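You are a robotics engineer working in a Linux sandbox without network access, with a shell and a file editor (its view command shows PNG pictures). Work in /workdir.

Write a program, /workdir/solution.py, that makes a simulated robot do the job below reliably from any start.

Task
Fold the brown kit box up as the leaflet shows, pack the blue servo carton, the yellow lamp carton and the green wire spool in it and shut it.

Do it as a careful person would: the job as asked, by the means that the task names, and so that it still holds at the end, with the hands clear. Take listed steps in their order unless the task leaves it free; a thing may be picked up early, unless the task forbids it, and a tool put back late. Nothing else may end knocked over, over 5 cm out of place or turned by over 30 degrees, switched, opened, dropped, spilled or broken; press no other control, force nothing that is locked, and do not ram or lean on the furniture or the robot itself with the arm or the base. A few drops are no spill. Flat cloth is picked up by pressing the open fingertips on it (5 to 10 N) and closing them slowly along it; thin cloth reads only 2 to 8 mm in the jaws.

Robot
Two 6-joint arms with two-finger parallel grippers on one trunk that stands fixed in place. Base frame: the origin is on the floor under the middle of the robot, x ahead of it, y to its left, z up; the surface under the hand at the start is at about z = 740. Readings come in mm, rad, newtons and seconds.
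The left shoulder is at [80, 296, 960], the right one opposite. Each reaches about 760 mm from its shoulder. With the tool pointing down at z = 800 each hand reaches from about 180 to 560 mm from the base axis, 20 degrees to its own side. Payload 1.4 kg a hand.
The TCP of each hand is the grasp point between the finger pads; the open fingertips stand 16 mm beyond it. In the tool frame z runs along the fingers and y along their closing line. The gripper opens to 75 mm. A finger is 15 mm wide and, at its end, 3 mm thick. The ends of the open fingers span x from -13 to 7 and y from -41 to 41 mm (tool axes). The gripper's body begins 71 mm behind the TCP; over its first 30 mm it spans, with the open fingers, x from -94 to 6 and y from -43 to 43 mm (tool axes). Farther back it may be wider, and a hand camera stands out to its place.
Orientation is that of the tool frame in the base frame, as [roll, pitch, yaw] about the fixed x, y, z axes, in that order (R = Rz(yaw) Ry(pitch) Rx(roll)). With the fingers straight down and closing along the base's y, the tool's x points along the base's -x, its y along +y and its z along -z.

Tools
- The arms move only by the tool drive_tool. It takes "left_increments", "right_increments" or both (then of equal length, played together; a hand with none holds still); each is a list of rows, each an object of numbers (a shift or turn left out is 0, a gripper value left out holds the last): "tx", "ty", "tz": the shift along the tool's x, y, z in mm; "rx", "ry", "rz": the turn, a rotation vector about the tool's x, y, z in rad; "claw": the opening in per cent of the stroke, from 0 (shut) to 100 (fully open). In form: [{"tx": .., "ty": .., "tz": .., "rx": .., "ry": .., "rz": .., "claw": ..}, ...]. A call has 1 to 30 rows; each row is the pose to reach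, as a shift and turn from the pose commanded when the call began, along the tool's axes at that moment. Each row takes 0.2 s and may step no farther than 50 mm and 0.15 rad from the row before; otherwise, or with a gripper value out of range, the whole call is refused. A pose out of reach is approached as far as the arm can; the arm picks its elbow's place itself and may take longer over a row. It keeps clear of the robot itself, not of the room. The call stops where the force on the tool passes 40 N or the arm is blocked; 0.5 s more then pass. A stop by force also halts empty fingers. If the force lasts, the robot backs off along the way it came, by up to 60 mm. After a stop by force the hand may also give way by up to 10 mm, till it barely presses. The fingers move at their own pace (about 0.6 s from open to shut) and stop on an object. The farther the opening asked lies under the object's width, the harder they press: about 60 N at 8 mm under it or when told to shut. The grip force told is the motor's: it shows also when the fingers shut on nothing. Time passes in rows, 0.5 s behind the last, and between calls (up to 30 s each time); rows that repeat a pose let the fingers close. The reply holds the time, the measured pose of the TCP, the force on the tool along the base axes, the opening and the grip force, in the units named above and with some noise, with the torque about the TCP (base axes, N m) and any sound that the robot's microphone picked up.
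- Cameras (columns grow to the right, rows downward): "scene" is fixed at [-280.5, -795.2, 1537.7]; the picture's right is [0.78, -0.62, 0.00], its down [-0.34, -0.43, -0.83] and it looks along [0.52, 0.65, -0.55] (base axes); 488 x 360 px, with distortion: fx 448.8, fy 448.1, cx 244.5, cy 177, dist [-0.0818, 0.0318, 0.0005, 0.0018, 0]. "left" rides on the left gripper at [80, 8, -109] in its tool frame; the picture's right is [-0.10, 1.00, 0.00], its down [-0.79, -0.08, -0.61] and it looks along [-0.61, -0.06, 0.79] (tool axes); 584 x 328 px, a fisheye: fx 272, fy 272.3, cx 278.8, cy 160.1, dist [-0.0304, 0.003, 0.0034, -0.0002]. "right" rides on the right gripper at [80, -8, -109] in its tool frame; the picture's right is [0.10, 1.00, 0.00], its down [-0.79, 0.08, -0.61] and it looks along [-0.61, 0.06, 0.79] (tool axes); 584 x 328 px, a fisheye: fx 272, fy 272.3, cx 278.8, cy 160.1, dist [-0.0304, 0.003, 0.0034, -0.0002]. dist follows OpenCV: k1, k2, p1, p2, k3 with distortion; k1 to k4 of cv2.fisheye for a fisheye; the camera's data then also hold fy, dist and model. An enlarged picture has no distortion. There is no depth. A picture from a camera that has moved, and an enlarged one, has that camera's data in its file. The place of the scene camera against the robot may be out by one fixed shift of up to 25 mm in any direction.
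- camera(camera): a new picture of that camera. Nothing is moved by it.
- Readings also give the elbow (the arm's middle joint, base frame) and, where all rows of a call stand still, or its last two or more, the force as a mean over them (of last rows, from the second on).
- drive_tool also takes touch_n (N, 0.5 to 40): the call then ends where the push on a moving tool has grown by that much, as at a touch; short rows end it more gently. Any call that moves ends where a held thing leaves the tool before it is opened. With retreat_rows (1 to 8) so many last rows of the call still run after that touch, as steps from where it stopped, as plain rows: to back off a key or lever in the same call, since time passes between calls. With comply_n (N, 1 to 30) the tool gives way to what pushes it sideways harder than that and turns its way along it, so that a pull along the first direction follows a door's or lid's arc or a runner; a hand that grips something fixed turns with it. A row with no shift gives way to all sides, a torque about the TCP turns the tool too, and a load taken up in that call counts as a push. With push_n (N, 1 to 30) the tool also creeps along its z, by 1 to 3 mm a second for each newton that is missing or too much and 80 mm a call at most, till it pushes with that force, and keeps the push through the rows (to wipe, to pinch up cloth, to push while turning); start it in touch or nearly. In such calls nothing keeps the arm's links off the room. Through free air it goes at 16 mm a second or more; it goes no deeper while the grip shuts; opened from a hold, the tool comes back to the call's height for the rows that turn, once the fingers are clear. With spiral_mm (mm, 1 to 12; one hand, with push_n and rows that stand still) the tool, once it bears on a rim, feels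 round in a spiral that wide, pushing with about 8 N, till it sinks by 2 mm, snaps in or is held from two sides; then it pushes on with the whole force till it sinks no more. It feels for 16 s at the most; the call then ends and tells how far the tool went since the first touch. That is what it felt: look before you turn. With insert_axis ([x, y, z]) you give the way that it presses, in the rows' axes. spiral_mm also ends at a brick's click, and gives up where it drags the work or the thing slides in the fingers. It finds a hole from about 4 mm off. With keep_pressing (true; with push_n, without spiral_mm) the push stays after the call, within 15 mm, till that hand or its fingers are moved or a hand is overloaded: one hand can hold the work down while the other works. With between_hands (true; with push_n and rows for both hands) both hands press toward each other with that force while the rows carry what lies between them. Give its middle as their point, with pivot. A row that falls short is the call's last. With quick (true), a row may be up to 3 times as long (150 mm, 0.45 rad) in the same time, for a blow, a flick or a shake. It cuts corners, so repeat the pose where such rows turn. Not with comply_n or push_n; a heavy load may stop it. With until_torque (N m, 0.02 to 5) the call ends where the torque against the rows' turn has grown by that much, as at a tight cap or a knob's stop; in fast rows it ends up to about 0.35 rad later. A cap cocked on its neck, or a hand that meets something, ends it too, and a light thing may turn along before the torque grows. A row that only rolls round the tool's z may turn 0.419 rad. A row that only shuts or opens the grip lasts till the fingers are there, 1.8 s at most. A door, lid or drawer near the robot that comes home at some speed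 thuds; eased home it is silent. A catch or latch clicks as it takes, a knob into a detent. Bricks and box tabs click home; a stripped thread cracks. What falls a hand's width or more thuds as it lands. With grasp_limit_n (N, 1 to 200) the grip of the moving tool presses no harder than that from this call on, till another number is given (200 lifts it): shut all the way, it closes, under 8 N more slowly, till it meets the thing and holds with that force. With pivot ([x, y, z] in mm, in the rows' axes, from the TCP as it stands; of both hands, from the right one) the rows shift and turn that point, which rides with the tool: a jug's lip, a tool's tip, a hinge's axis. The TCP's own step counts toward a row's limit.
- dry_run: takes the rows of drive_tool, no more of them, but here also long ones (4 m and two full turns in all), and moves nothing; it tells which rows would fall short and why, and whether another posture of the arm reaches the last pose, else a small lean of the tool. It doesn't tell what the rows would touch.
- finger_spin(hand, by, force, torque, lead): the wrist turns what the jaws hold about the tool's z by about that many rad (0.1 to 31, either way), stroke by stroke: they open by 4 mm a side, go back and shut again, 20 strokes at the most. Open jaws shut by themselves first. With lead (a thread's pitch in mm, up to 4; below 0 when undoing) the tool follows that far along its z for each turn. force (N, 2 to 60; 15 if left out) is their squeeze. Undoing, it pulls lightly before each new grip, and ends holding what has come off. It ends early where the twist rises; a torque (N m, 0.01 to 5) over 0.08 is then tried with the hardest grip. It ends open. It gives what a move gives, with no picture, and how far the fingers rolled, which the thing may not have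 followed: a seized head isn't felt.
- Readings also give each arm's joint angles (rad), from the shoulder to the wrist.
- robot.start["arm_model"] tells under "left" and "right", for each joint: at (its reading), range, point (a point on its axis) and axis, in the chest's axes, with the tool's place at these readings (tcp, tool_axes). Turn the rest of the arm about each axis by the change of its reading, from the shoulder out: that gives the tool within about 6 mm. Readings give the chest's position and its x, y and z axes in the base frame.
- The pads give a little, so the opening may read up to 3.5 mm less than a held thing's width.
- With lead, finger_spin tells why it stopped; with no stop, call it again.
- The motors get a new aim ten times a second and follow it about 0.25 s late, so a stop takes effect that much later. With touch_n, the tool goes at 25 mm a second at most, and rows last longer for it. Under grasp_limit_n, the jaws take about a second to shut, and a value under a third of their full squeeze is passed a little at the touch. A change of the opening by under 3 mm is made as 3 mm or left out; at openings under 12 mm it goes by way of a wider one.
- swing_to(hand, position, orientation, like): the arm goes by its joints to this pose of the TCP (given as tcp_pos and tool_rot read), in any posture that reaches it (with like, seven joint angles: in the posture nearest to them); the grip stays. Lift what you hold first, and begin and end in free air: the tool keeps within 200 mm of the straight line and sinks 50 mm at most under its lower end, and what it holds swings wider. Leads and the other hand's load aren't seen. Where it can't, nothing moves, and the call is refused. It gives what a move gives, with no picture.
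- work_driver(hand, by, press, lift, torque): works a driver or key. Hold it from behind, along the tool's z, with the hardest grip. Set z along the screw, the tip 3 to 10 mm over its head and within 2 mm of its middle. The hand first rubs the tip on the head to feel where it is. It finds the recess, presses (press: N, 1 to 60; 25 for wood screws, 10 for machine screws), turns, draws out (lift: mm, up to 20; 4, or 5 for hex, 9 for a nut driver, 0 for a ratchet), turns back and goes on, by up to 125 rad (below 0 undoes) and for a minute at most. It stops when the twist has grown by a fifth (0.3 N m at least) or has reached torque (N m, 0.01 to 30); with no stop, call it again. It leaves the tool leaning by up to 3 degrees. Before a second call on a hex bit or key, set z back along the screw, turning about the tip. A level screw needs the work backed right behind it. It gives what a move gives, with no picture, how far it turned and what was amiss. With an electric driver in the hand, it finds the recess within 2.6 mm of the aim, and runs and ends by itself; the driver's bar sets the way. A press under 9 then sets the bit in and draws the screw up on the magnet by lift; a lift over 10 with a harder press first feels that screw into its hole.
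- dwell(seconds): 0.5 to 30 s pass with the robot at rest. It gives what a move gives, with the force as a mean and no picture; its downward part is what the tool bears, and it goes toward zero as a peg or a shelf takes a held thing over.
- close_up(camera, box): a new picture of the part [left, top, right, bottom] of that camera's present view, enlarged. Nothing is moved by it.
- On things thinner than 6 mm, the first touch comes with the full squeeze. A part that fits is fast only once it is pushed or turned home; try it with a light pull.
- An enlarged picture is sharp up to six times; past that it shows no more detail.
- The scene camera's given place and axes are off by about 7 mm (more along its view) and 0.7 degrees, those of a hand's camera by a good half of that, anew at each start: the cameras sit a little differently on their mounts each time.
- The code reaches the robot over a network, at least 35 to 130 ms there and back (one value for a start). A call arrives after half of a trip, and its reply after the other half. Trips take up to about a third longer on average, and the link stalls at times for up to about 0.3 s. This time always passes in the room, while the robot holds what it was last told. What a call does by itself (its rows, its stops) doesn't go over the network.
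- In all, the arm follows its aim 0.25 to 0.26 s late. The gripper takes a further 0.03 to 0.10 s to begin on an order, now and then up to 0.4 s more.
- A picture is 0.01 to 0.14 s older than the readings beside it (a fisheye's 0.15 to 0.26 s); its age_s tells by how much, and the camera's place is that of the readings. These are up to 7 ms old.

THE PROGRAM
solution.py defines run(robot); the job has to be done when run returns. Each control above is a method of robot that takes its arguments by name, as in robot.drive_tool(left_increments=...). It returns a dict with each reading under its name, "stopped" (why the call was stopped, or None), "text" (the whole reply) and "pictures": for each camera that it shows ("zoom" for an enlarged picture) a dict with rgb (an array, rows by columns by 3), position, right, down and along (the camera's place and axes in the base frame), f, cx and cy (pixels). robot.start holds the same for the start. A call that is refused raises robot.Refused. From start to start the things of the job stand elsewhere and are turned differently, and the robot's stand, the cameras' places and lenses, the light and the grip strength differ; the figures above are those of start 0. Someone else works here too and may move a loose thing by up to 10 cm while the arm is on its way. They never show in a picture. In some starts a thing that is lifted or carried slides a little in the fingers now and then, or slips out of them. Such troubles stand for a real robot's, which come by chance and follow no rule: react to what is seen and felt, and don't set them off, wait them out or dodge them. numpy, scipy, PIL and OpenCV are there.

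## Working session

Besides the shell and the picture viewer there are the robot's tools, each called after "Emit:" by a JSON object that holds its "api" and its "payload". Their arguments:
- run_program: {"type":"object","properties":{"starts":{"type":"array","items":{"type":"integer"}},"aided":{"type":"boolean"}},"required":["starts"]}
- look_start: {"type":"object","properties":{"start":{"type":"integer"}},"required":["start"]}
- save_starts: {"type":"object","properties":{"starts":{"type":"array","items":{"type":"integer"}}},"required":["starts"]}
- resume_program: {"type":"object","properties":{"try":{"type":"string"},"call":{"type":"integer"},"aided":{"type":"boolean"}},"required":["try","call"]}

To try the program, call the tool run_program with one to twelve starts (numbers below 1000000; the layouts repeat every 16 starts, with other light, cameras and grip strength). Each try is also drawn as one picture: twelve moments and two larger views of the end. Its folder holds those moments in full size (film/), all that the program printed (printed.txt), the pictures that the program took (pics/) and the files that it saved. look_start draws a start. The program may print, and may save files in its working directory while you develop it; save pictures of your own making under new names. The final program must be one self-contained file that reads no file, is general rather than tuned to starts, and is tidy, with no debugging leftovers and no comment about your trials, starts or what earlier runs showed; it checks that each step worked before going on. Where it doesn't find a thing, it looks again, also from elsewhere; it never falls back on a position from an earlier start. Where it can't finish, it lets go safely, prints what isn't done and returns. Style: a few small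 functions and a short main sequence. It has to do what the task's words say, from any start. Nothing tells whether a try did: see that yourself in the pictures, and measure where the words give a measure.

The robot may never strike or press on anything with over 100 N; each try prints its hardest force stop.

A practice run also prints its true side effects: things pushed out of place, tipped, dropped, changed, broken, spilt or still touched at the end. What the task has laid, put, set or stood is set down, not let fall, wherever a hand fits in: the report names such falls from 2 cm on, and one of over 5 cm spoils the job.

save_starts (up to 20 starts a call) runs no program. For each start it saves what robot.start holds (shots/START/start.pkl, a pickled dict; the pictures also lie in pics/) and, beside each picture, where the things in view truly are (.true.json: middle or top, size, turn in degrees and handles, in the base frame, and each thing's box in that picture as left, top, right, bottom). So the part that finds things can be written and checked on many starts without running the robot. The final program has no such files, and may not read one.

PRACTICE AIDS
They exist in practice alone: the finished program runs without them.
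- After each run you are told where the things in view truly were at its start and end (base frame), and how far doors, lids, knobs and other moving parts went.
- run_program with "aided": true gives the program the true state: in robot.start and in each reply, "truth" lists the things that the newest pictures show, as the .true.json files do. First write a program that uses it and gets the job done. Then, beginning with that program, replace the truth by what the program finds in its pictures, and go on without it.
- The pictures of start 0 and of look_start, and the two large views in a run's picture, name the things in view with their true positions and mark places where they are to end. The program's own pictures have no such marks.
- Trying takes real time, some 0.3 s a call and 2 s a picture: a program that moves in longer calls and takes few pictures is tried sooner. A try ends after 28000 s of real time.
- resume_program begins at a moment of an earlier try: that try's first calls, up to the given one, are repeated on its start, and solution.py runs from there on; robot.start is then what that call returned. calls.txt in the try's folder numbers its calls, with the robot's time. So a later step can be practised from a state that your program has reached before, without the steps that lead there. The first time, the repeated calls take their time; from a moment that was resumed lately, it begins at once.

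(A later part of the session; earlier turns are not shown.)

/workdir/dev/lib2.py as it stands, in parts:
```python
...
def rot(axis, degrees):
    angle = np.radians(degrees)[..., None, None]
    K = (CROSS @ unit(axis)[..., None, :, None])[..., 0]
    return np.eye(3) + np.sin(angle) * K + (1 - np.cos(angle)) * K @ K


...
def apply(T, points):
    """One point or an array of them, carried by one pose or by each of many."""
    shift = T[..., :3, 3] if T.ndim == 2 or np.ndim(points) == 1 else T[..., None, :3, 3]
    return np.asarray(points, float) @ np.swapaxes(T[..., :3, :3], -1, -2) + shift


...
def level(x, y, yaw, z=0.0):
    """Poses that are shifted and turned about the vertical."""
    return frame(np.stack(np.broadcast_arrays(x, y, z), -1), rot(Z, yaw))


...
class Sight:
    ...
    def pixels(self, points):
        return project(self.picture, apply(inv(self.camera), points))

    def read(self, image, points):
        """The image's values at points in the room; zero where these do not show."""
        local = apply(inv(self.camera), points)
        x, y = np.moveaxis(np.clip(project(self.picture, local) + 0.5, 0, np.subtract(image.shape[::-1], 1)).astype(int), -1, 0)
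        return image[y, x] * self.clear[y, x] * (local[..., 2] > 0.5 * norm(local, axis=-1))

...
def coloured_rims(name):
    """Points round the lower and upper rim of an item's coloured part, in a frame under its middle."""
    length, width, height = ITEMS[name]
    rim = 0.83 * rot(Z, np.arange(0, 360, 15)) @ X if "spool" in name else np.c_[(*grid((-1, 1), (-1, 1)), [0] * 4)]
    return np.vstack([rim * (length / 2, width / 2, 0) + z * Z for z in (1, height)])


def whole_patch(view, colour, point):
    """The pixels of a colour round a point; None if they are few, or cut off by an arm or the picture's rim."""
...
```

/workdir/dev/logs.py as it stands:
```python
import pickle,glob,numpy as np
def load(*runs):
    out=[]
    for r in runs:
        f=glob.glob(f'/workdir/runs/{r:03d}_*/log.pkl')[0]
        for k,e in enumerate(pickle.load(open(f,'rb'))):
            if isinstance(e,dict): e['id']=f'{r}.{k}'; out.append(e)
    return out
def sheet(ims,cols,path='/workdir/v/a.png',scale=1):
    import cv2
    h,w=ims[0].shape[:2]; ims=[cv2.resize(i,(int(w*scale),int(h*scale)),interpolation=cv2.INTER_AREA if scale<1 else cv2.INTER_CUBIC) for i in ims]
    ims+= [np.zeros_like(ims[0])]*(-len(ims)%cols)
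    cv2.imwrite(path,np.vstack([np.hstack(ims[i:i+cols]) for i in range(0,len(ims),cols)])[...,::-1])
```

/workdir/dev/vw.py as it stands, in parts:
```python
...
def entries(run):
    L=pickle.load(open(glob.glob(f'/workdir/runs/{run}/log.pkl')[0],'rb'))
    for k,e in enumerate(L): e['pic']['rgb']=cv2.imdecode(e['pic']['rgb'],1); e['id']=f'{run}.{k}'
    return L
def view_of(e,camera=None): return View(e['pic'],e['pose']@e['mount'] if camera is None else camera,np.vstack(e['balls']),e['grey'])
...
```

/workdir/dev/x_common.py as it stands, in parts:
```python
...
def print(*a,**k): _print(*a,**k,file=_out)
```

View /workdir/v/a.png

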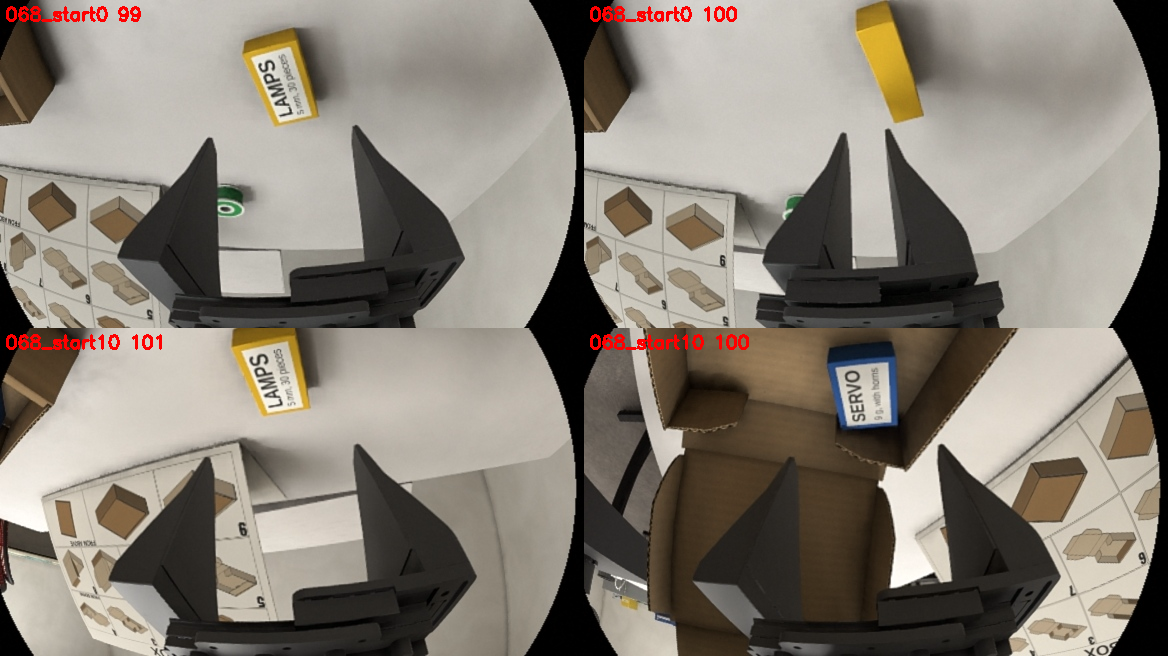

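```bash
cd /workdir/dev; cat p2_cam.py; sed -n 1,200p p5_see.py
```

```text
# ---------------------------------------------------------------- pictures

def camera_pose(picture):
    axes = np.transpose([picture["right"], picture["down"], picture["along"]])
    return frame(picture["position"], Rotation.from_matrix(axes).as_matrix())


def project(picture, points):
    """Pixels of points given in the camera's frame."""
    x, y, z = np.moveaxis(points, -1, 0)
    model, k = picture.get("model"), picture.get("dist")
    if model == "fisheye":
        r = np.hypot(x, y) + 1e-9
        t = np.arctan2(r, z)
        scale = np.where(t < 1.5, t * np.polyval([*k[::-1], 1], t * t), 50.0) / r
        a, b = x * scale, y * scale
    else:
        a, b = x / np.maximum(z, 1e-3), y / np.maximum(z, 1e-3)
        if model == "radial":
            r2 = np.minimum(a * a + b * b, 1.0)
            g = 1 + r2 * (k[0] + r2 * (k[1] + r2 * k[4]))
            a, b = (a * g + 2 * k[2] * a * b + k[3] * (r2 + 2 * a * a),
                    b * g + k[2] * (r2 + 2 * b * b) + 2 * k[3] * a * b)
    return np.stack([picture["f"] * a + picture["cx"], picture.get("fy", picture["f"]) * b + picture["cy"]], -1)


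def sample(image, pixels):
    return map_coordinates(image, [pixels[..., 1], pixels[..., 0]], order=1, mode="nearest")


def inside_picture(picture, pixels, margin=2):
    height, width = picture["rgb"].shape[:2]
    return ((pixels >= margin) & (pixels <= (width - 1 - margin, height - 1 - margin))).all(-1)


def edge_normals(picture, points, along, outward):
    """Pixels of edge points (camera's frame) and the edges' outward normals in the picture."""
    pixels = project(picture, points)
    tangent = unit(project(picture, points + 0.3 * along) - pixels)
    normal = tangent[:, ::-1] * (-1, 1)
    side = ((project(picture, points + 0.3 * outward) - pixels) * normal).sum(1)
    return pixels, normal * np.where(side < 0, -1, 1)[:, None]


def steepest_fall(image, pixels, normal, reach):
    """Where the image falls most steeply along each normal, and by how much."""
    steps = np.arange(-reach - 1.5, reach + 1.51, 0.5)
    line = pixels[:, None] + steps[:, None] * normal[:, None]
    across = normal[:, None, ::-1] * (-1, 1)
    profile = sum(sample(image, line + k * across) for k in (-1, 0, 1)) / 3
    fall = profile[:, :-4] - profile[:, 4:]
    best = np.argmax(fall[:, 1:-1], 1) + 1
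    a, b, c = (fall[np.arange(len(best)), best + k] for k in (-1, 0, 1))
    shift = steps[best + 2] + 0.5 * np.clip(0.5 * (a - c) / np.minimum(a - 2 * b + c, -1e-6), -1, 1)
    return pixels + shift[:, None] * normal, b


def robust_fit(residual, x, spread, scale, rounds=4, noise=None):
    """Gauss-Newton with outliers weighed down; x is counted in units of its spread, with a prior at zero."""
    for _ in range(rounds):
        r = residual(x * spread)
        J = np.transpose([(residual((x + 0.01 * e) * spread) - r) / 0.01 for e in np.eye(len(x))])
        w = 1 / ((noise or scale) * (1 + (r / scale) ** 2)) ** 2
        H = J.T @ (w[:, None] * J) + np.eye(len(x))
        x = x - np.linalg.solve(H, J.T @ (w * r) + x)
    return x, H


# ---------------------------------------------------------------- the fingers in their own camera

TIP_Z, FINGER_EDGE_X = 16.0, 6.2
FINGER_SLOPE = ((-35, -25, -15, -5, 5, 14), (-45.0, -37.85, -31.35, -24.95, -18.2, -9.8))
FINGER_THICKNESS = ((-45, -32, -20, -9, -2, 5, 14), (20.3, 14.9, 9.8, 6.0, 4.9, 3.65, 2.05))


def finger_outline(opening):
    """Points of both fingers' silhouettes in the tool frame, with the directions along and out of them."""
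    half, rows = opening / 2 + 0.95, []
    for z in np.arange(13, -35, -1.5):
        x, next_x = np.interp([z, z - 1], *FINGER_SLOPE)
        rows.append([(x, half, z), (next_x - x, 0, -1), -Y])
    for z in np.arange(13, -45, -1.5):
        y, next_y = np.interp([z, z - 1], *FINGER_THICKNESS)
        rows.append([(FINGER_EDGE_X, half + y, z), (0, next_y - y, -1), Y])
    rows += [[(FINGER_EDGE_X - 0.4, half + y, TIP_Z - 0.4), Y, X + Z] for y in (1.0, 1.2, 1.4, 1.6)]
    return np.swapaxes(np.vstack([rows, np.array(rows) * (1, -1, 1)]), 0, 1)


def fit_mount(picture, mount, opening):
    """The hand camera's pose in the tool frame, from the fingers' outline; and the share of it that fits."""
    points, along, outward = finger_outline(opening)
    dark = -picture["rgb"].mean(-1)
    zoom = picture["f"] / 272
    spread, x = np.array([4, 4, 4, 0.006, 0.006, 0.006]), np.zeros(6)
    for reach in zoom * np.array([20, 13, 8, 5, 3, 2, 1.5]):
        T = inv(mount @ exp6(x * spread))
        pixels, normal = edge_normals(picture, apply(T, points), along @ T[:3, :3].T, outward @ T[:3, :3].T)
        edges, fall = steepest_fall(dark, pixels, normal, reach)
        seen = (fall > 8) & inside_picture(picture, edges)

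        def residual(v):
            return ((project(picture, apply(inv(mount @ exp6(v)), points)) - edges) * normal).sum(1)[seen]

        x, _ = robust_fit(residual, x, spread, max(0.4 * zoom, reach / 5))
    return mount @ exp6(x * spread), np.sum(abs(residual(x * spread)) < 0.6 * zoom) / len(points)


# ---------------------------------------------------------------- views

def table_grey(rgb):
    """The colour cast of a camera, from the bright and dull parts of its picture."""
    pixels = rgb.reshape(-1, 3) + 1.0
    light = pixels.mean(1)
    grey = np.median(pixels[(light > np.median(light)) & (pixels[:, 0] < 1.35 * pixels[:, 2]) & (pixels.max(1) < 248)], 0)
    return grey / grey.mean()


def parts_with(mask, seeds):
    """The connected parts of a mask that hold a seed."""
    _, labels = cv2.connectedComponents(mask.astype(np.uint8))
    return np.isin(labels, labels[seeds & mask])


SHELF_BALLS = np.c_[(*grid((120, 70, 10), np.arange(-405, 406, 27), 845, 50),)]


class Sight:
    """A camera at a pose, and the part of its picture that the shelf and the balls of the arms leave clear."""

    def __init__(self, picture, camera, arms):
        self.picture, self.camera = picture, camera
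        self.clear = np.pad(np.ones(np.subtract(picture["rgb"].shape[:2], 8), np.uint8), 4)
        balls = np.vstack([arms, SHELF_BALLS])
        centres = apply(inv(camera), balls[:, :3])
        far = norm(centres, axis=1)
        circles = np.c_[project(picture, centres), 1.1 * picture["f"] * np.arcsin(np.minimum(balls[:, 3] / far, 1))]
        for x, y, radius in circles[(far > balls[:, 3] + 25) & (centres[:, 2] > 0.15 * far)].round().astype(int).tolist():
            cv2.circle(self.clear, (x, y), radius, 0, -1)

    def pixels(self, points):
        return project(self.picture, apply(inv(self.camera), points))

    def read(self, image, points):
        """The image's values at points in the room; zero where these do not show."""
        local = apply(inv(self.camera), points)
        x, y = np.moveaxis(np.clip(project(self.picture, local) + 0.5, 0, np.subtract(image.shape[::-1], 1)).astype(int), -1, 0)
        return image[y, x] * self.clear[y, x] * (local[..., 2] > 0.5 * norm(local, axis=-1))

    def shows(self, points):
        return self.read(self.clear, points) > 0


class View(Sight):
    """A picture, sorted by colours."""

    def __init__(self, picture, camera, arms, grey):
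        super().__init__(picture, camera, arms)
        red, green, blue = cv2.split(cv2.GaussianBlur((picture["rgb"] / grey).astype(np.float32), (0, 0), 0.7) + 3)
        self.light, self.warmth = (red + green + blue) / 3, red - blue
        warm, lush, lit = np.log(red / blue), np.log(green / red), self.light > 22
        yellowish = lit & (warm > 0.13) & (abs(red - green - 0.2 * self.warmth) < 0.15 * self.warmth + 1)
        self.colours = {"brown": lit & (warm > 0.17) & (lush < -0.24 * warm) & (lush > -0.55 * warm),
                        "yellow": parts_with(yellowish, (warm > 0.9) & (lush > -0.2 * warm)),
                        "blue": lit & (warm < -0.17) & (blue > 1.05 * green),
                        "green": lit & (lush > 0.24) & (green > 1.08 * blue),
                        "white": (self.light > 0.5 * np.percentile(self.light, 88)) & (abs(warm) < 0.17) & (lush < 0.045)}
        self.card = cv2.GaussianBlur(self.colours["brown"] - 1.0 * self.colours["white"], (0, 0), 1.5)


def search(rig, score, around, spread, count):
    """The pose on the table that scores best, by trials spread about a pose and then ever closer round the best ones."""
    x = rig.random.uniform(-1, 1, (count, 3)) * spread
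    for share in 1.5 / count ** (1 / 3) * 0.55 ** np.arange(7):
        best = x[np.argsort(-score(around @ level(*x.T)))[:30]]
        x = np.vstack([best, *(best + rig.random.normal(0, share, (15, *best.shape)) * spread)])
    return around @ level(*best[0])


def locate(rig, views, points, weights, around, spread):
    """Where a thing stands whose points of weight 1 are brown and those of weight -1 white; None if it does not show."""
    def score(poses):
        return sum(view.read(view.card, apply(poses, points)) for view in views) @ weights

    pose = search(rig, score, around, spread, int(np.clip(np.prod(spread) / 2000, 1000, 1.2e6 / len(points))))
    seen = sum(view.shows(apply(pose, points)) for view in views) @ abs(weights)
    return pose if seen > 0.2 * abs(weights).sum() and score(pose) > 0.45 * seen else None


# ---------------------------------------------------------------- seeing the box

def edge_samples():
    """Points along all the panels' outlines: the panel's number, the point and the outline's direction in its frame."""
    rows = [(k, a + t * (b - a), unit(b - a)) for k, outline in enumerate(OUTLINES.values())
            for a, b in zip(outline, np.roll(outline, -1, 0)) for t in np.arange(3, norm(b - a) - 1, 6) / norm(b - a)]
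    return map(np.array, zip(*rows))


def hangs_on(panel, crease):
    return panel is not None and (panel == crease or hangs_on(PANELS[panel][0], crease))


EDGE_PANEL, EDGE_POINT, EDGE_WAY = edge_samples()
HANGS_ON = np.array([[hangs_on(panel, crease) for crease in CREASES] for panel in PANELS])
STENCILS = np.array([cv2.fillPoly(np.zeros((220, 280), np.uint8), [(outline[:, :2] + 110).round().astype(int)], 1)
                     for outline in OUTLINES.values()])
POSE_DOUBT, CAMERA_DOUBT, UNSEEN = (3.0, 3.0, 1.0), (1.0, 1.0, 1.0, 0.3, 0.3, 0.3), 15.0


def surface(box, step):
    """Points spread over all the box's panels, in its own frame."""
    points = []
    for name, stencil in zip(PANELS, STENCILS):
        y, x = step * np.array(np.nonzero(stencil[5::step, 5::step])) - 105
        points.append(apply(inv(box.pose) @ box.frame(name), np.c_[x, y, 0 * x]))
    return np.vstack(points)


def locate_box(rig, views, box, spread):
    points = surface(box, 21)
    return locate(rig, views, points, np.ones(len(points)), box.pose, spread)


def first_hit(frames, eye, points):
    """The panel that each ray from the eye through the points meets first, or -1, and how far behind its point."""
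    local = inv(frames)
    origin, rays = apply(local, eye)[:, None], unit(points - eye) @ np.swapaxes(local[:, :3, :3], 1, 2)
    far = -origin[..., 2] / (rays[..., 2] + 1e-9)
    x, y = np.moveaxis(np.clip(origin[..., :2] + far[..., None] * rays[..., :2] + 110.5, 0, (279, 219)).astype(int), -1, 0)
    far = np.where((far > 0) & (STENCILS[np.arange(len(frames))[:, None], y, x] > 0), far, np.inf)
    return np.where(far.min(0) < np.inf, far.argmin(0), -1), far.min(0) - norm(points - eye, axis=-1)


def visible_edges(sight, box):
    """The box's edges that show: their panels, points, directions across them, a pixel's size there, whether card
    lies behind, and how far they shift with the box's pose, its creases and the camera's pose."""
    frames, eye = np.array([*box.frames.values()]), sight.camera[:3, 3]
    own = frames[EDGE_PANEL]
    points, along = ((own[:, :3, :3] @ v[..., None])[..., 0] for v in (EDGE_POINT, EDGE_WAY))
    normal, ray = own[:, :3, 2], points + own[:, :3, 3] - eye
    outward = np.cross(along, normal)
    points = eye + ray - CARD / 2 * normal * np.sign(dot(normal, ray) * dot(outward, ray))[:, None]
    across, size = unit(np.cross(along, ray)), norm(ray, axis=1) / sight.picture["f"]
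    across *= np.sign(dot(across, outward))[:, None]
    inner, depth = first_hit(frames, eye, points - across * (2.5 * size + CARD / 2 * abs(dot(across, normal)))[:, None])
    outer, behind = first_hit(frames, eye, points + across * (2.5 * size + 1)[:, None])
    contrast = (outer < 0) | (behind * abs(dot(unit(ray), frames[outer, :3, 2])) > 7)
    seen = ((inner == EDGE_PANEL) | (depth > 8)) & contrast & sight.shows(points) & (abs(dot(along, unit(ray))) < 0.93)
    points, across = points[seen], across[seen]

    def turning(pivots, axes):
        return np.radians(np.einsum("npk,pk->np", np.cross(points[:, None] - pivots, across[:, None]), axes))

    shift = np.c_[across @ box.pose[:3, :2], turning(box.pose[None, :3, 3], Z[None]),
                  turning(frames[1:, :3, 3], -frames[1:, :3, 1]) * HANGS_ON[EDGE_PANEL[seen]],
                  -across @ sight.camera[:3, :3], -turning(eye[None], sight.camera[:3, :3].T)]
    return EDGE_PANEL[seen], points, across, size[seen], outer[seen] >= 0, shift


def edge_noise(size, on_card):
    return 0.4 + size * (0.4 + 0.5 * on_card)


def edge_offsets(view, points, across, size, on_card, spread):
    """How far across from each point the picture shows an edge, or nan; the spread tells how far off it may be."""
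    reach = np.ceil(min(30, 2 + 2.5 * np.max(spread / size, initial=0)))
    steps = np.arange(-reach, reach + 0.1, 0.5) * size[:, None]
    pixels = view.pixels(points[:, None] + steps[..., None] * across[:, None])
    light, warmth = sample(view.light, pixels), sample(view.warmth, pixels)
    fall = np.where(on_card[:, None], abs(light[:, :-4] - light[:, 4:]), warmth[:, :-4] - warmth[:, 4:])
    a, b, c, steps = fall[:, :-2], fall[:, 1:-1], fall[:, 2:], steps[:, 3:-3]
    strength = b / (np.minimum(light[:, :-6], light[:, 6:]) + 10) / (1 + on_card[:, None])
    merit = (b >= a) * (b > c) * (strength > 0.055) * np.sqrt(strength.clip(0, 0.25)) * np.exp(-0.5 * (steps / spread[:, None]) ** 2)
    best = np.arange(len(points)), merit.argmax(1)
    offsets = steps[best] + size / 4 * ((a - c) / np.minimum(a - 2 * b + c, -1e-6))[best]
    return np.where(merit[best] > 0.01, offsets, np.nan)


class Fit(NamedTuple):
    """A box fitted to a picture, with the camera's pose, the covariance that is left, and each panel's edge points that match and miss."""
    box: Box
    camera: np.ndarray
    covariance: np.ndarray
    matches: np.ndarray
    misses: np.ndarray

    @property
    def merit(self):
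        return sum(self.matches - 0.6 * self.misses)

    def beats(self, count, ratio):
        return sum(self.matches) > max(count, ratio * sum(self.misses))

    @property
    def good(self):
        return self.beats(40, 1.2)


def fit_box(view, box, doubt, used=np.ones(len(PANELS), bool), shares=(0.7, 0.45, 0.25, 0.12, 0.06, 0.03, 0)):
    """Fit the box's pose, its creases and the camera's pose to the edges in a view. The doubt tells how far off
    each of them may be, in mm and degrees, and the shares how much of that each round searches."""
    view, camera, x = copy(view), view.camera, 0 * doubt
    for share in shares:
        view.camera, fitted = camera @ exp6(np.r_[x[-6:-3], np.radians(x[-3:])]), box.changed(x[:-6])
        panels, points, across, size, on_card, shift = visible_edges(view, fitted)
        noise, vague = edge_noise(size, on_card), share * norm(shift * doubt, axis=1)
```

```bash
cd /workdir/dev; export OMP_NUM_THREADS=1; cat > t41.py <<'E'
from vw import *
import re
from scipy.optimize import minimize
for s in (0,1,2,5,7,8,9,10,11,15):
    L=entries(f'068_start{s}'); txt=open(f'/workdir/runs/068_start{s}/dev.txt').read()
    for m in re.finditer(r'TRANSFER (\w+ \w+ \w+) \S+ (\w+) \((\[.*?\]).*\n\s+see(\d+) nothing\nitem .* \((\d+),(-?\d+),(\d+)\) \S+\n\s+\. grasped (\(.*?\d\))( w\d+)?',txt):
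        name,side,ax,k,x,y,yaw,tr,w=m.groups(); e=L[int(k)]; v=view_of(e)
        if '90)' in tr: continue
        colour,rims=name.split()[0],coloured_rims(name); spot=np.array([float(x),float(y),752])
        patch=whole_patch(v,colour,spot)
        if patch is None: continue
        ways=(rot(Z,np.arange(0,360,15))@X)[:,:2].T; reach=(patch@ways).max(0)
        f=lambda p: np.mean(((v.pixels(apply(level(p[0],p[1],p[2],p[3]),rims))@ways).max(-2)-reach)**2)
        r=minimize(f,[spot[0],spot[1],float(yaw),741.5],method='Powell')
        print(s,name[:6],ax,'est',x,y,yaw,'free',r.x.round(1),round(r.fun**.5,2),tr,w)
E
python t41.py
```

```text
0 blue s [0.26, -0.06, -0.96] est 380 302 332 free [381.9 301.5 332.9 738.1] 0.5 ([386.0, 298.0, 751.0], 152.0, 0)  w43
0 yellow [0.25, -0.05, -0.97] est 523 271 15 free [522.9 271.3  16.5 741.5] 1.58 ([528.0, 266.0, 750.0], -165.0, 0) None
1 blue s [0.27, -0.02, -0.96] est 516 225 287 free [516.5 223.5 287.3 739.5] 0.61 ([516.0, 226.0, 751.0], -73.0, 0)  w41
1 yellow [-0.02, 0.19, -0.98] est 592 301 88 free [592.  302.7  87.7 744.4] 0.95 ([592.0, 302.0, 750.0], 87.0, 0) None
1 yellow [0.43, -0.29, -0.85] est 598 350 270 free [598.3 351.1 270.2 745.8] 1.16 ([599.0, 352.0, 750.0], 89.0, 0)  w38
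1 yellow [0.27, -0.02, -0.96] est 440 232 64 free [440.1 232.8  64.1 739.7] 0.73 ([440.0, 235.0, 750.0], 63.0, 0)  w35
2 blue s [-0.0, 0.0, -1.0] est 394 200 262 free [394.8 200.5 262.5 739. ] 0.48 ([397.0, 198.0, 751.0], -97.0, 0)  w41
2 yellow [0.4, 0.03, -0.92] est 577 177 330 free [577.  177.7 329.4 741.6] 0.92 ([583.0, 174.0, 750.0], 151.0, 0)  w35
2 blue s [-0.03, 0.03, -1.0] est 411 435 292 free [410.5 437.2 293.  737.5] 0.43 ([411.0, 434.0, 751.0], -67.0, 0)  w40
2 yellow [0.42, 0.05, -0.91] est 548 417 316 free [548.3 416.7 315.9 740.7] 0.91 ([551.0, 412.0, 750.0], 137.0, 0)  w35
2 green  [0.05, -0.09, -1.0] est 483 280 15 free [482.5 282.   11.7 744.3] 0.3 ([484.0, 276.0, 751.0], 77.0, 0)  w45
5 blue s [0.06, -0.16, -0.99] est 324 202 318 free [324.9 201.  318.  737.1] 0.53 ([328.0, 202.0, 751.0], 138.0, 0)  w43
5 yellow [0.11, 0.06, -0.99] est 432 219 332 free [432.2 219.3 331.8 740.9] 1.2 ([437.0, 217.0, 750.0], 152.0, 0)  w36
5 green  [-0.01, -0.34, -0.94] est 547 125 316 free [546.9 125.4 317.2 741.7] 0.25 ([551.0, 123.0, 751.0], -78.0, 0)  w45
7 blue s [0.21, -0.04, -0.98] est 520 280 18 free [521.9 280.5  18.3 737.5] 0.61 ([525.0, 281.0, 751.0], -162.0, 0)  w43
7 yellow [0.25, 0.15, -0.96] est 548 189 98 free [547.7 189.9  98.4 742.3] 1.81 ([551.0, 189.0, 750.0], -81.0, 0)  w37
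8 blue s [0.47, 0.04, -0.88] est 585 244 291 free [585.1 241.6 290.6 738.8] 0.66 ([587.0, 241.0, 751.0], -69.0, 0)  w42
8 yellow [0.09, -0.04, -1.0] est 339 198 279 free [339.2 198.2 279.3 742.5] 0.87 ([341.0, 196.0, 750.0], 100.0, 0)  w36
8 green  [0.0, -0.03, -1.0] est 385 322 81 free [384.8 322.5  88.5 742.7] 0.68 ([387.0, 321.0, 751.0], 171.0, 0)  w45
9 green  [0.42, -0.1, -0.9] est 591 181 45 free [589.2 181.1  44.5 742.9] 0.4 ([596.0, 184.0, 751.0], -4.0, 0)  w45
9 blue s [0.01, 0.0, -1.0] est 458 296 50 free [459.  296.1  50.2 738.8] 0.59 ([461.0, 300.0, 751.0], 50.0, 0)  w41
9 blue s [0.33, -0.06, -0.94] est 476 317 27 free [478.3 317.3  27.3 737.6] 0.51 ([481.0, 320.0, 751.0], 28.0, 0)  w43
10 blue s [0.35, -0.07, -0.94] est 509 310 51 free [510.6 310.9  50.7 737.8] 0.55 ([511.0, 313.0, 751.0], -129.0, 0)  w42
11 blue s [-0.3, -0.04, -0.95] est 433 181 281 free [433.6 179.1 281.2 738.1] 0.57 ([437.0, 182.0, 751.0], 101.0, 0)  w42
11 yellow [0.26, 0.08, -0.96] est 545 292 95 free [544.7 294.6  94.  744.1] 2.04 ([548.0, 289.0, 750.0], 94.0, 0)  w36
```

```bash
cd /workdir/dev; sed -n 200,400p p5_see.py; cat p7_lid.py
```

```text
        noise, vague = edge_noise(size, on_card), share * norm(shift * doubt, axis=1)
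        offsets = edge_offsets(view, points, across, size, on_card, np.hypot(vague, 2 * noise))
        wanted, step = np.nan_to_num(offsets), 0 * x
        for scale in (1, 0.5, 0.3, 0.3):
            weights = (np.isfinite(offsets) & used[panels]) / (np.hypot(noise, scale * vague) ** 2 + (wanted - shift @ step) ** 2) / 3
            information = shift.T @ (weights[:, None] * shift) + np.diag(doubt ** -2.0)
            step = np.linalg.solve(information, shift.T @ (weights * wanted) - x / doubt ** 2)
        x = x + step
    matched = abs(offsets - shift @ step) < 1.2 * noise
    return Fit(box.changed(x[:-6]), camera @ exp6(np.r_[x[-6:-3], np.radians(x[-3:])]), inv(information),
               *(np.bincount(panels[some], minlength=len(PANELS)) for some in (matched, ~matched)))


def doubts(rig):
    """How far off the box's pose, its creases and a camera's pose may be. While a crease is in doubt, so is the pose."""
    creases = np.maximum([rig.doubt[name] * (name not in rig.locked) for name in CREASES], 1.0)
    return np.r_[np.array(POSE_DOUBT) * (3 if creases.max() > 10 else 1), creases, CAMERA_DOUBT]


def agreement(view, box):
    """How well the box's edges lie on those of the picture."""
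    _, points, across, size, on_card, _ = visible_edges(view, box)
    near = 1.5 * edge_noise(size, on_card)
    return np.where(abs(edge_offsets(view, points, across, size, on_card, near)) < near, 1, -0.6).sum()


def best_fit(view, box, doubt):
    """Fit the box; a crease that may be far off is first left out of it, then tried at all its angles."""
    view, vague, angles = copy(view), doubt[3:-6] > 10, np.arange(-20, 161, 3.0)
    first = fit_box(view, box, doubt, ~HANGS_ON[:, vague].any(1))
    if not vague.any():
        return first
    view.camera, found = first.camera, first.box
    for name in np.array(CREASES)[vague]:
        scores = [agreement(view, found.folded({name: angle})) - min(abs(angle - box.angles[name]) / 5, 5) for angle in angles]
        found = found.folded({name: angles[np.argmax(scores)]})
    return max(fit_box(view, found, doubt, shares=(0.3, 0.15, 0.07, 0.03, 0)), fit_box(view, box, doubt), key=lambda fit: fit.merit)


def make_out(rig, view, box, slack=1):
    """The best fit of a box to a view, where it was or else where it has got to; the slack widens the doubt of its pose."""
    fit = best_fit(view, box, np.r_[slack * doubts(rig)[:3], doubts(rig)[3:]])
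    for enough, spread in ((4, (120, 120, 40)), (1, (200, 200, 120))):
        pose = None if fit.beats(40, enough) else locate_box(rig, [view], box, spread)
        moved = fit if pose is None else best_fit(view, box.at(pose), np.r_[9, 9, 3, doubts(rig)[3:]])
        fit = moved if moved.beats(40, 1.5) and moved.merit > fit.merit + 15 else fit
    return fit


def doubts_left(rig, fit):
    """How far off each crease may still be after a fit."""
    amiss = (fit.misses > 1.5 * fit.matches + 4)[1:]
    unproven = (doubts(rig)[3:-6] > 10) & (fit.matches @ HANGS_ON < np.maximum(8, 1.5 * fit.misses @ HANGS_ON))
    return dict(zip(CREASES, np.where(amiss | unproven, UNSEEN, np.sqrt(np.diag(fit.covariance)[3:-6]))))


def observe(hand):
    """Look from where the hand is and correct what is known of the box, if the view shows it well; gives the fit."""
    rig, view = hand.rig, hand.view()
    fit = make_out(rig, view, rig.box)
    log_view(hand, view, fit)
    if fit.good:
        rig.doubt = doubts_left(rig, fit)
        rig.box = fit.box.folded({name: rig.box.angles[name] for name in CREASES if rig.doubt[name] > 10} | rig.locked)
    return fit


def confirm(hand):
    """Look once more before touching the box, which someone may have moved."""
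    planned, fit = hand.rig.box.pose, observe(hand)
    off = log6(inv(planned) @ hand.rig.box.pose)
    if norm(off[:2]) > 15 or abs(off[5]) > 0.09 or sum(fit.misses) > 1.2 * sum(fit.matches) + 25:
        raise Trouble("the box is not where it was")


def information(sight, box):
    """How much a view would tell of the box's pose, its creases and the camera's pose."""
    *_, size, on_card, shift = visible_edges(sight, box)
    shift = shift / (edge_noise(size, on_card) * (2 + on_card))[:, None]
    return shift.T @ shift


def viewpoints(hand, targets, near, far, margin):
    """Free poses from which the hand's camera looks at one of the targets, and their joint angles."""
    random, count = hand.rig.random, 1200
    targets = random.choice(targets, count)
    turns = rot(random.normal(size=(count, 3)), random.uniform(0, 35, count)) @ hand.pointing(targets, *random.uniform((-15, -120), (55, 120), (count, 2)).T)[:, :3, :3]
    poses = frame(targets, turns) @ frame(-apply(hand.mount, np.outer(random.uniform(near, far, count), (0, -0.28, 0.96))))
    q, room = hand.chain.solve(poses)
    poses = poses[(room > 0.15) & (q[:, 2] < 2.4)]
    poses = poses[np.minimum(hand.clearance(poses, hand.width, hand.rig.box), gap(hand.chain.balls(poses, hand.width), hand.other.balls()) - 25) > margin]
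    return poses, hand.chain.solve(poses)[0]


def face(hand, names, elsewhere):
    """Go where the box's pose and the named creases show best, if wanted away from where the hand is."""
    rig, chosen = hand.rig, [0, 1, 2, *(3 + CREASES.index(name) for name in names)]

    def doubt_left(pose):
        left = np.diag(inv(information(hand.sight(pose), rig.box) + np.diag(doubts(rig) ** -2.0)))
        return left[chosen].sum() ** 0.5

    poses, q = viewpoints(hand, [apply(rig.box.frame(name), np.mean(BOUNDS[name], 0)) for name in ("base", *names)], 190, 340, 25)
    way = abs(q - hand.chain.solve(hand.goal)[0]).max(-1)
    options = [(doubt_left(poses[n]) + 0.4 * way[n], n) for n in np.flatnonzero(way > 0.3 * elsewhere)[:50]]
    if options:
        hand.travel(poses[min(options)[1]])


def inspect(hand, *names):
    """Look at the box from the best places until its pose and the named creases are known well."""
    rig = hand.rig
    for attempt in range(6):
        if attempt:
            hand = hand.other if attempt % 2 == 0 else hand
            hand.other.park()
            rig.doubt.update({name: UNSEEN + 4 * attempt for name in names if rig.doubt[name] > 7})
        face(hand, names, attempt > 0)
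        if observe(hand).good and all(rig.doubt[name] < 4.5 + 0.5 * attempt for name in names):
            return
    raise Trouble("the box cannot be made out")


def tell_apart(hand, *states):
    """Which of these sets of angles the box shows best, looking from several places if that is not plain."""
    rig, merits = hand.rig, np.zeros(len(states))
    rig.doubt = {name: 6 if name in states[0] else 3 for name in CREASES}
    for attempt in range(4):
        face(hand, [*states[0]][:3], attempt > 0)
        view = hand.view()
        fits = [make_out(rig, view, rig.box.folded(state), 3) for state in states]
        log_view(hand, view, max(fits, key=lambda fit: fit.merit))
        merits += [fit.merit for fit in fits]
        print('  apart', merits)
        if merits.max() - np.sort(merits)[-2] > 40:
            break
    rig.box = fits[merits.argmax()].box
    return states[merits.argmax()]


def review(hand, angles):
    """Note the angles that a move should have left, and look how they are."""
    rig = hand.rig
    rig.box = rig.box.folded(angles | rig.locked)
    rig.doubt = {name: UNSEEN if name in angles else max(rig.doubt[name], 3) for name in CREASES}
    inspect(hand, *angles)


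# ---------------------------------------------------------------- the lid

BACK, WINGS = ("back wall", "lid", "lid flap"), ("right lid wing", "left lid wing")
SHUT = dict.fromkeys(BACK, 90)


def raise_lid(rig):
    """Slip the shut fingers under the flap and push the lid and the back wall up."""
    print('RAISE LID')
    along, tilt, lean, side = grid((-30, 0, 30), (46, 52, 58), np.arange(-40, 41, 5), (1, -1))
    turns = rot(X, -tilt) @ rot(Y, lean) @ rot(Z, 90 + 90 * side) @ DOWN
    tips = np.c_[low_corner(turns), 0 * side, 0 * side + TIP_Z]

    def stages_for(box):
        stages = []
        for wall, lid, spot, under, force in ((0, 0, 212, -10, 0), (0, 0, 184, -7.5, 0), (5, 3, 172, 2, 0.3), (10, 14, 160, 4, 0.5), (12, 30, 135, 4, 0.7),
                                              (12, 43, 90, 4, 0.7), (12, 52, 45, 4, 0.7), (14, 52, 8, 4, 1), (32, 40, 6, 4, 3), (52, 34, 6, 4, 4),
                                              (72, 32, 6, 4, 4.5), (91, 32, 6, 4, 6)):
            bent = box.folded({"back wall": wall, "lid": lid})
            tip = apply(inv(box.pose) @ bent.frame("lid"), (spot, 0, -under))
            poses = box.pose @ frame(tip + np.multiply.outer(along, X), turns) @ frame(-tips)
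            stages.append(Stage(bent, poses, 0, force * bent.frame("lid", lid * (spot > 20))[:3, 2]))
        return from_above(stages)

    work = Work(stages_for, ["table", *BACK], abs(lean) / 80 + abs(along) / 150 + abs(tilt - 55) / 40)
    hand, stages, _ = take_places(rig, work, holding(rig, (-50, -55), (50, 0)), STATIONS["back wall"])
    bend(hand, stages, 3)
    rig.ask("dwell", seconds=6)
    trace(hand, 'held')
    leave(hand, frame(rig.box.pose[:3, :3] @ (0, 130, 10)) @ hand.goal)
    review(hand, {"back wall": 43, "lid": 23})


def lowering():
    """The work of the hand behind the lid: one finger pushes it over near its hinge, the other comes to rest on the back wall."""
    along, lean, side = grid((-30, 0, 30), np.arange(-30, 31, 5), (1, -1))

    def stages_for(box):
        wall, lid, stages = box.angles["back wall"], box.angles["lid"], []
        for angles, off, tilt, width, force in (((wall, lid), 45, 58, 10, 0), ((wall, lid), 12, 58, 10, 0), ((wall / 2 + 45, lid + 8), 0, 55, 20, 1.5),
                                                ((90, lid + 16), 0, 50, 36, 3.5), ((90, lid / 2 + 36), 0, 47, 38, 4.5),
                                                ((90, 52), 0, 45, 38, 5), ((90, 62), 0, 45, 38, 5.5)):
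            bent = box.folded(dict(zip(BACK, angles)))
            turns = rot(X, -tilt) @ rot(Y, lean) @ rot(Z, 90 + 90 * side) @ DOWN
            tips = np.c_[low_corner(turns), side * (width / 2 + 1.5), 0 * side + TIP_Z]
            tip = apply(inv(box.pose) @ bent.frame("lid"), (30, 0, -CARD / 2)) + off * Y
            poses = box.pose @ frame(tip + np.multiply.outer(along, X), turns) @ frame(-tips)
            stages.append(Stage(bent, poses, width, force * bent.frame("lid")[:3, 2]))
        return stages

    return Work(stages_for, BACK, abs(lean) / 60 + abs(along) / 150)


def tucking():
    """The work of the hand in front: it holds the front wall down, straddles the flap's crease, leads the flap in and presses the lid."""
    along, lean, side = grid((-30, 0, 30), np.arange(-35, 36, 5), (1, -1))

    def stages_for(box):
        flap = box.angles["lid flap"]

        def stage(state, tip, tilt, width, force=(0, 0, 0)):
            turns = rot(X, tilt) @ rot(Y, lean) @ rot(Z, 90 + 90 * side) @ DOWN
            tips = np.c_[low_corner(turns), -side * (width / 2 + 1), 0 * side + TIP_Z]
            return Stage(state, box.pose @ frame(np.add(tip, np.multiply.outer(along, X)), turns) @ frame(-tips), width, box.pose[:3, :3] @ force)

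        def straddle(lid, angle, loose=0, tilt=None, down=1):
            bent = box.folded(dict(zip(BACK, (90, lid, angle))))
            panels = [inv(box.pose) @ bent.frame(name) for name in BACK[1:]]
            top, front = apply(panels[0], (131, 0, -CARD / 2)), apply(panels[1], (24, 0, -CARD / 2))
            _, y, z = top - front
            force = -0.11 * (angle - flap) * panels[0][:3, 0] * (tilt is None) - down * Z
            return stage(bent, top, np.degrees(np.arctan2(z, y)) if tilt is None else tilt, np.hypot(y, z) + loose, force)

        closing, tucked, shut = (box.folded(dict(zip(BACK, angles))) for angles in ((90, 50), (90, 80, 95), (90, 90, 90)))
        return [stage(box, (0, -78, 121), 30, 0), stage(closing, (0, -78, 53), 30, 0, HOLD), stage(closing, (0, -110, 75), 30, 0),
                stage(closing, (0, -100, 170), 15, 10), stage(closing, (0, -10, 175), 5, 46), straddle(52, flap, 4, 5, 0), straddle(62, flap, 2, 5),
                straddle(65, flap + 14), straddle(67, flap / 2 + 60), straddle(69, 105), straddle(74, 105), straddle(80, 104),
                stage(tucked, (0, -70, 112), 30, 36), stage(tucked, (0, -50, 95), 10, 0), stage(tucked, (0, -50, 70), 10, 0, -2 * Z),
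                stage(shut, (0, -50, 51), 10, 0, -3 * Z)]

    return Work(stages_for, [*FRONT, "lid", "lid flap"], abs(lean) / 70 + abs(along) / 150)


def shut_lid(rig):
    """Push the lid over till its wings are inside, tuck the flap in and press the lid home; False if the wings caught on the sides."""
    print('SHUT')
    hand, stages, tuck = take_places(rig, lowering(), tucking(), STATIONS["lid"])
    helper, behind = hand.other, rig.box.pose[:3, :3] @ (0, -2, -5)
    bend(hand, stages, 3)
    helper.drive(helper.plan(helper.goal) + [row for stage in tuck[:2] for row in helper.plan(stage.pose, stage.width)])
    rig.box, rig.doubt["lid"] = rig.box.folded({"back wall": 89, "lid": 50}), UNSEEN
    observe(helper)
    entered = rig.box.angles["lid"] > 45
    if entered:
        helper.move(tuck[2].pose, width=tuck[2].width)
        bend(helper, tuck[3:-4], 4, behind, 1, 16)
        bend(helper, tuck[-4:], 8, behind, 1)
        rig.ask("dwell", seconds=4)
        trace(helper, 'pressed')
    hand.move(hand.goal, hand.goal @ frame(-60 * Z))
    helper.move(helper.goal, frame(70 * Z) @ helper.goal)
    state = tell_apart(helper, SHUT, {"back wall": 88, "lid": 72, "lid flap": 60}, {"back wall": 50, "lid": 40, "lid flap": 60})
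    if state is not SHUT:
        review(helper, state)
    return entered
```

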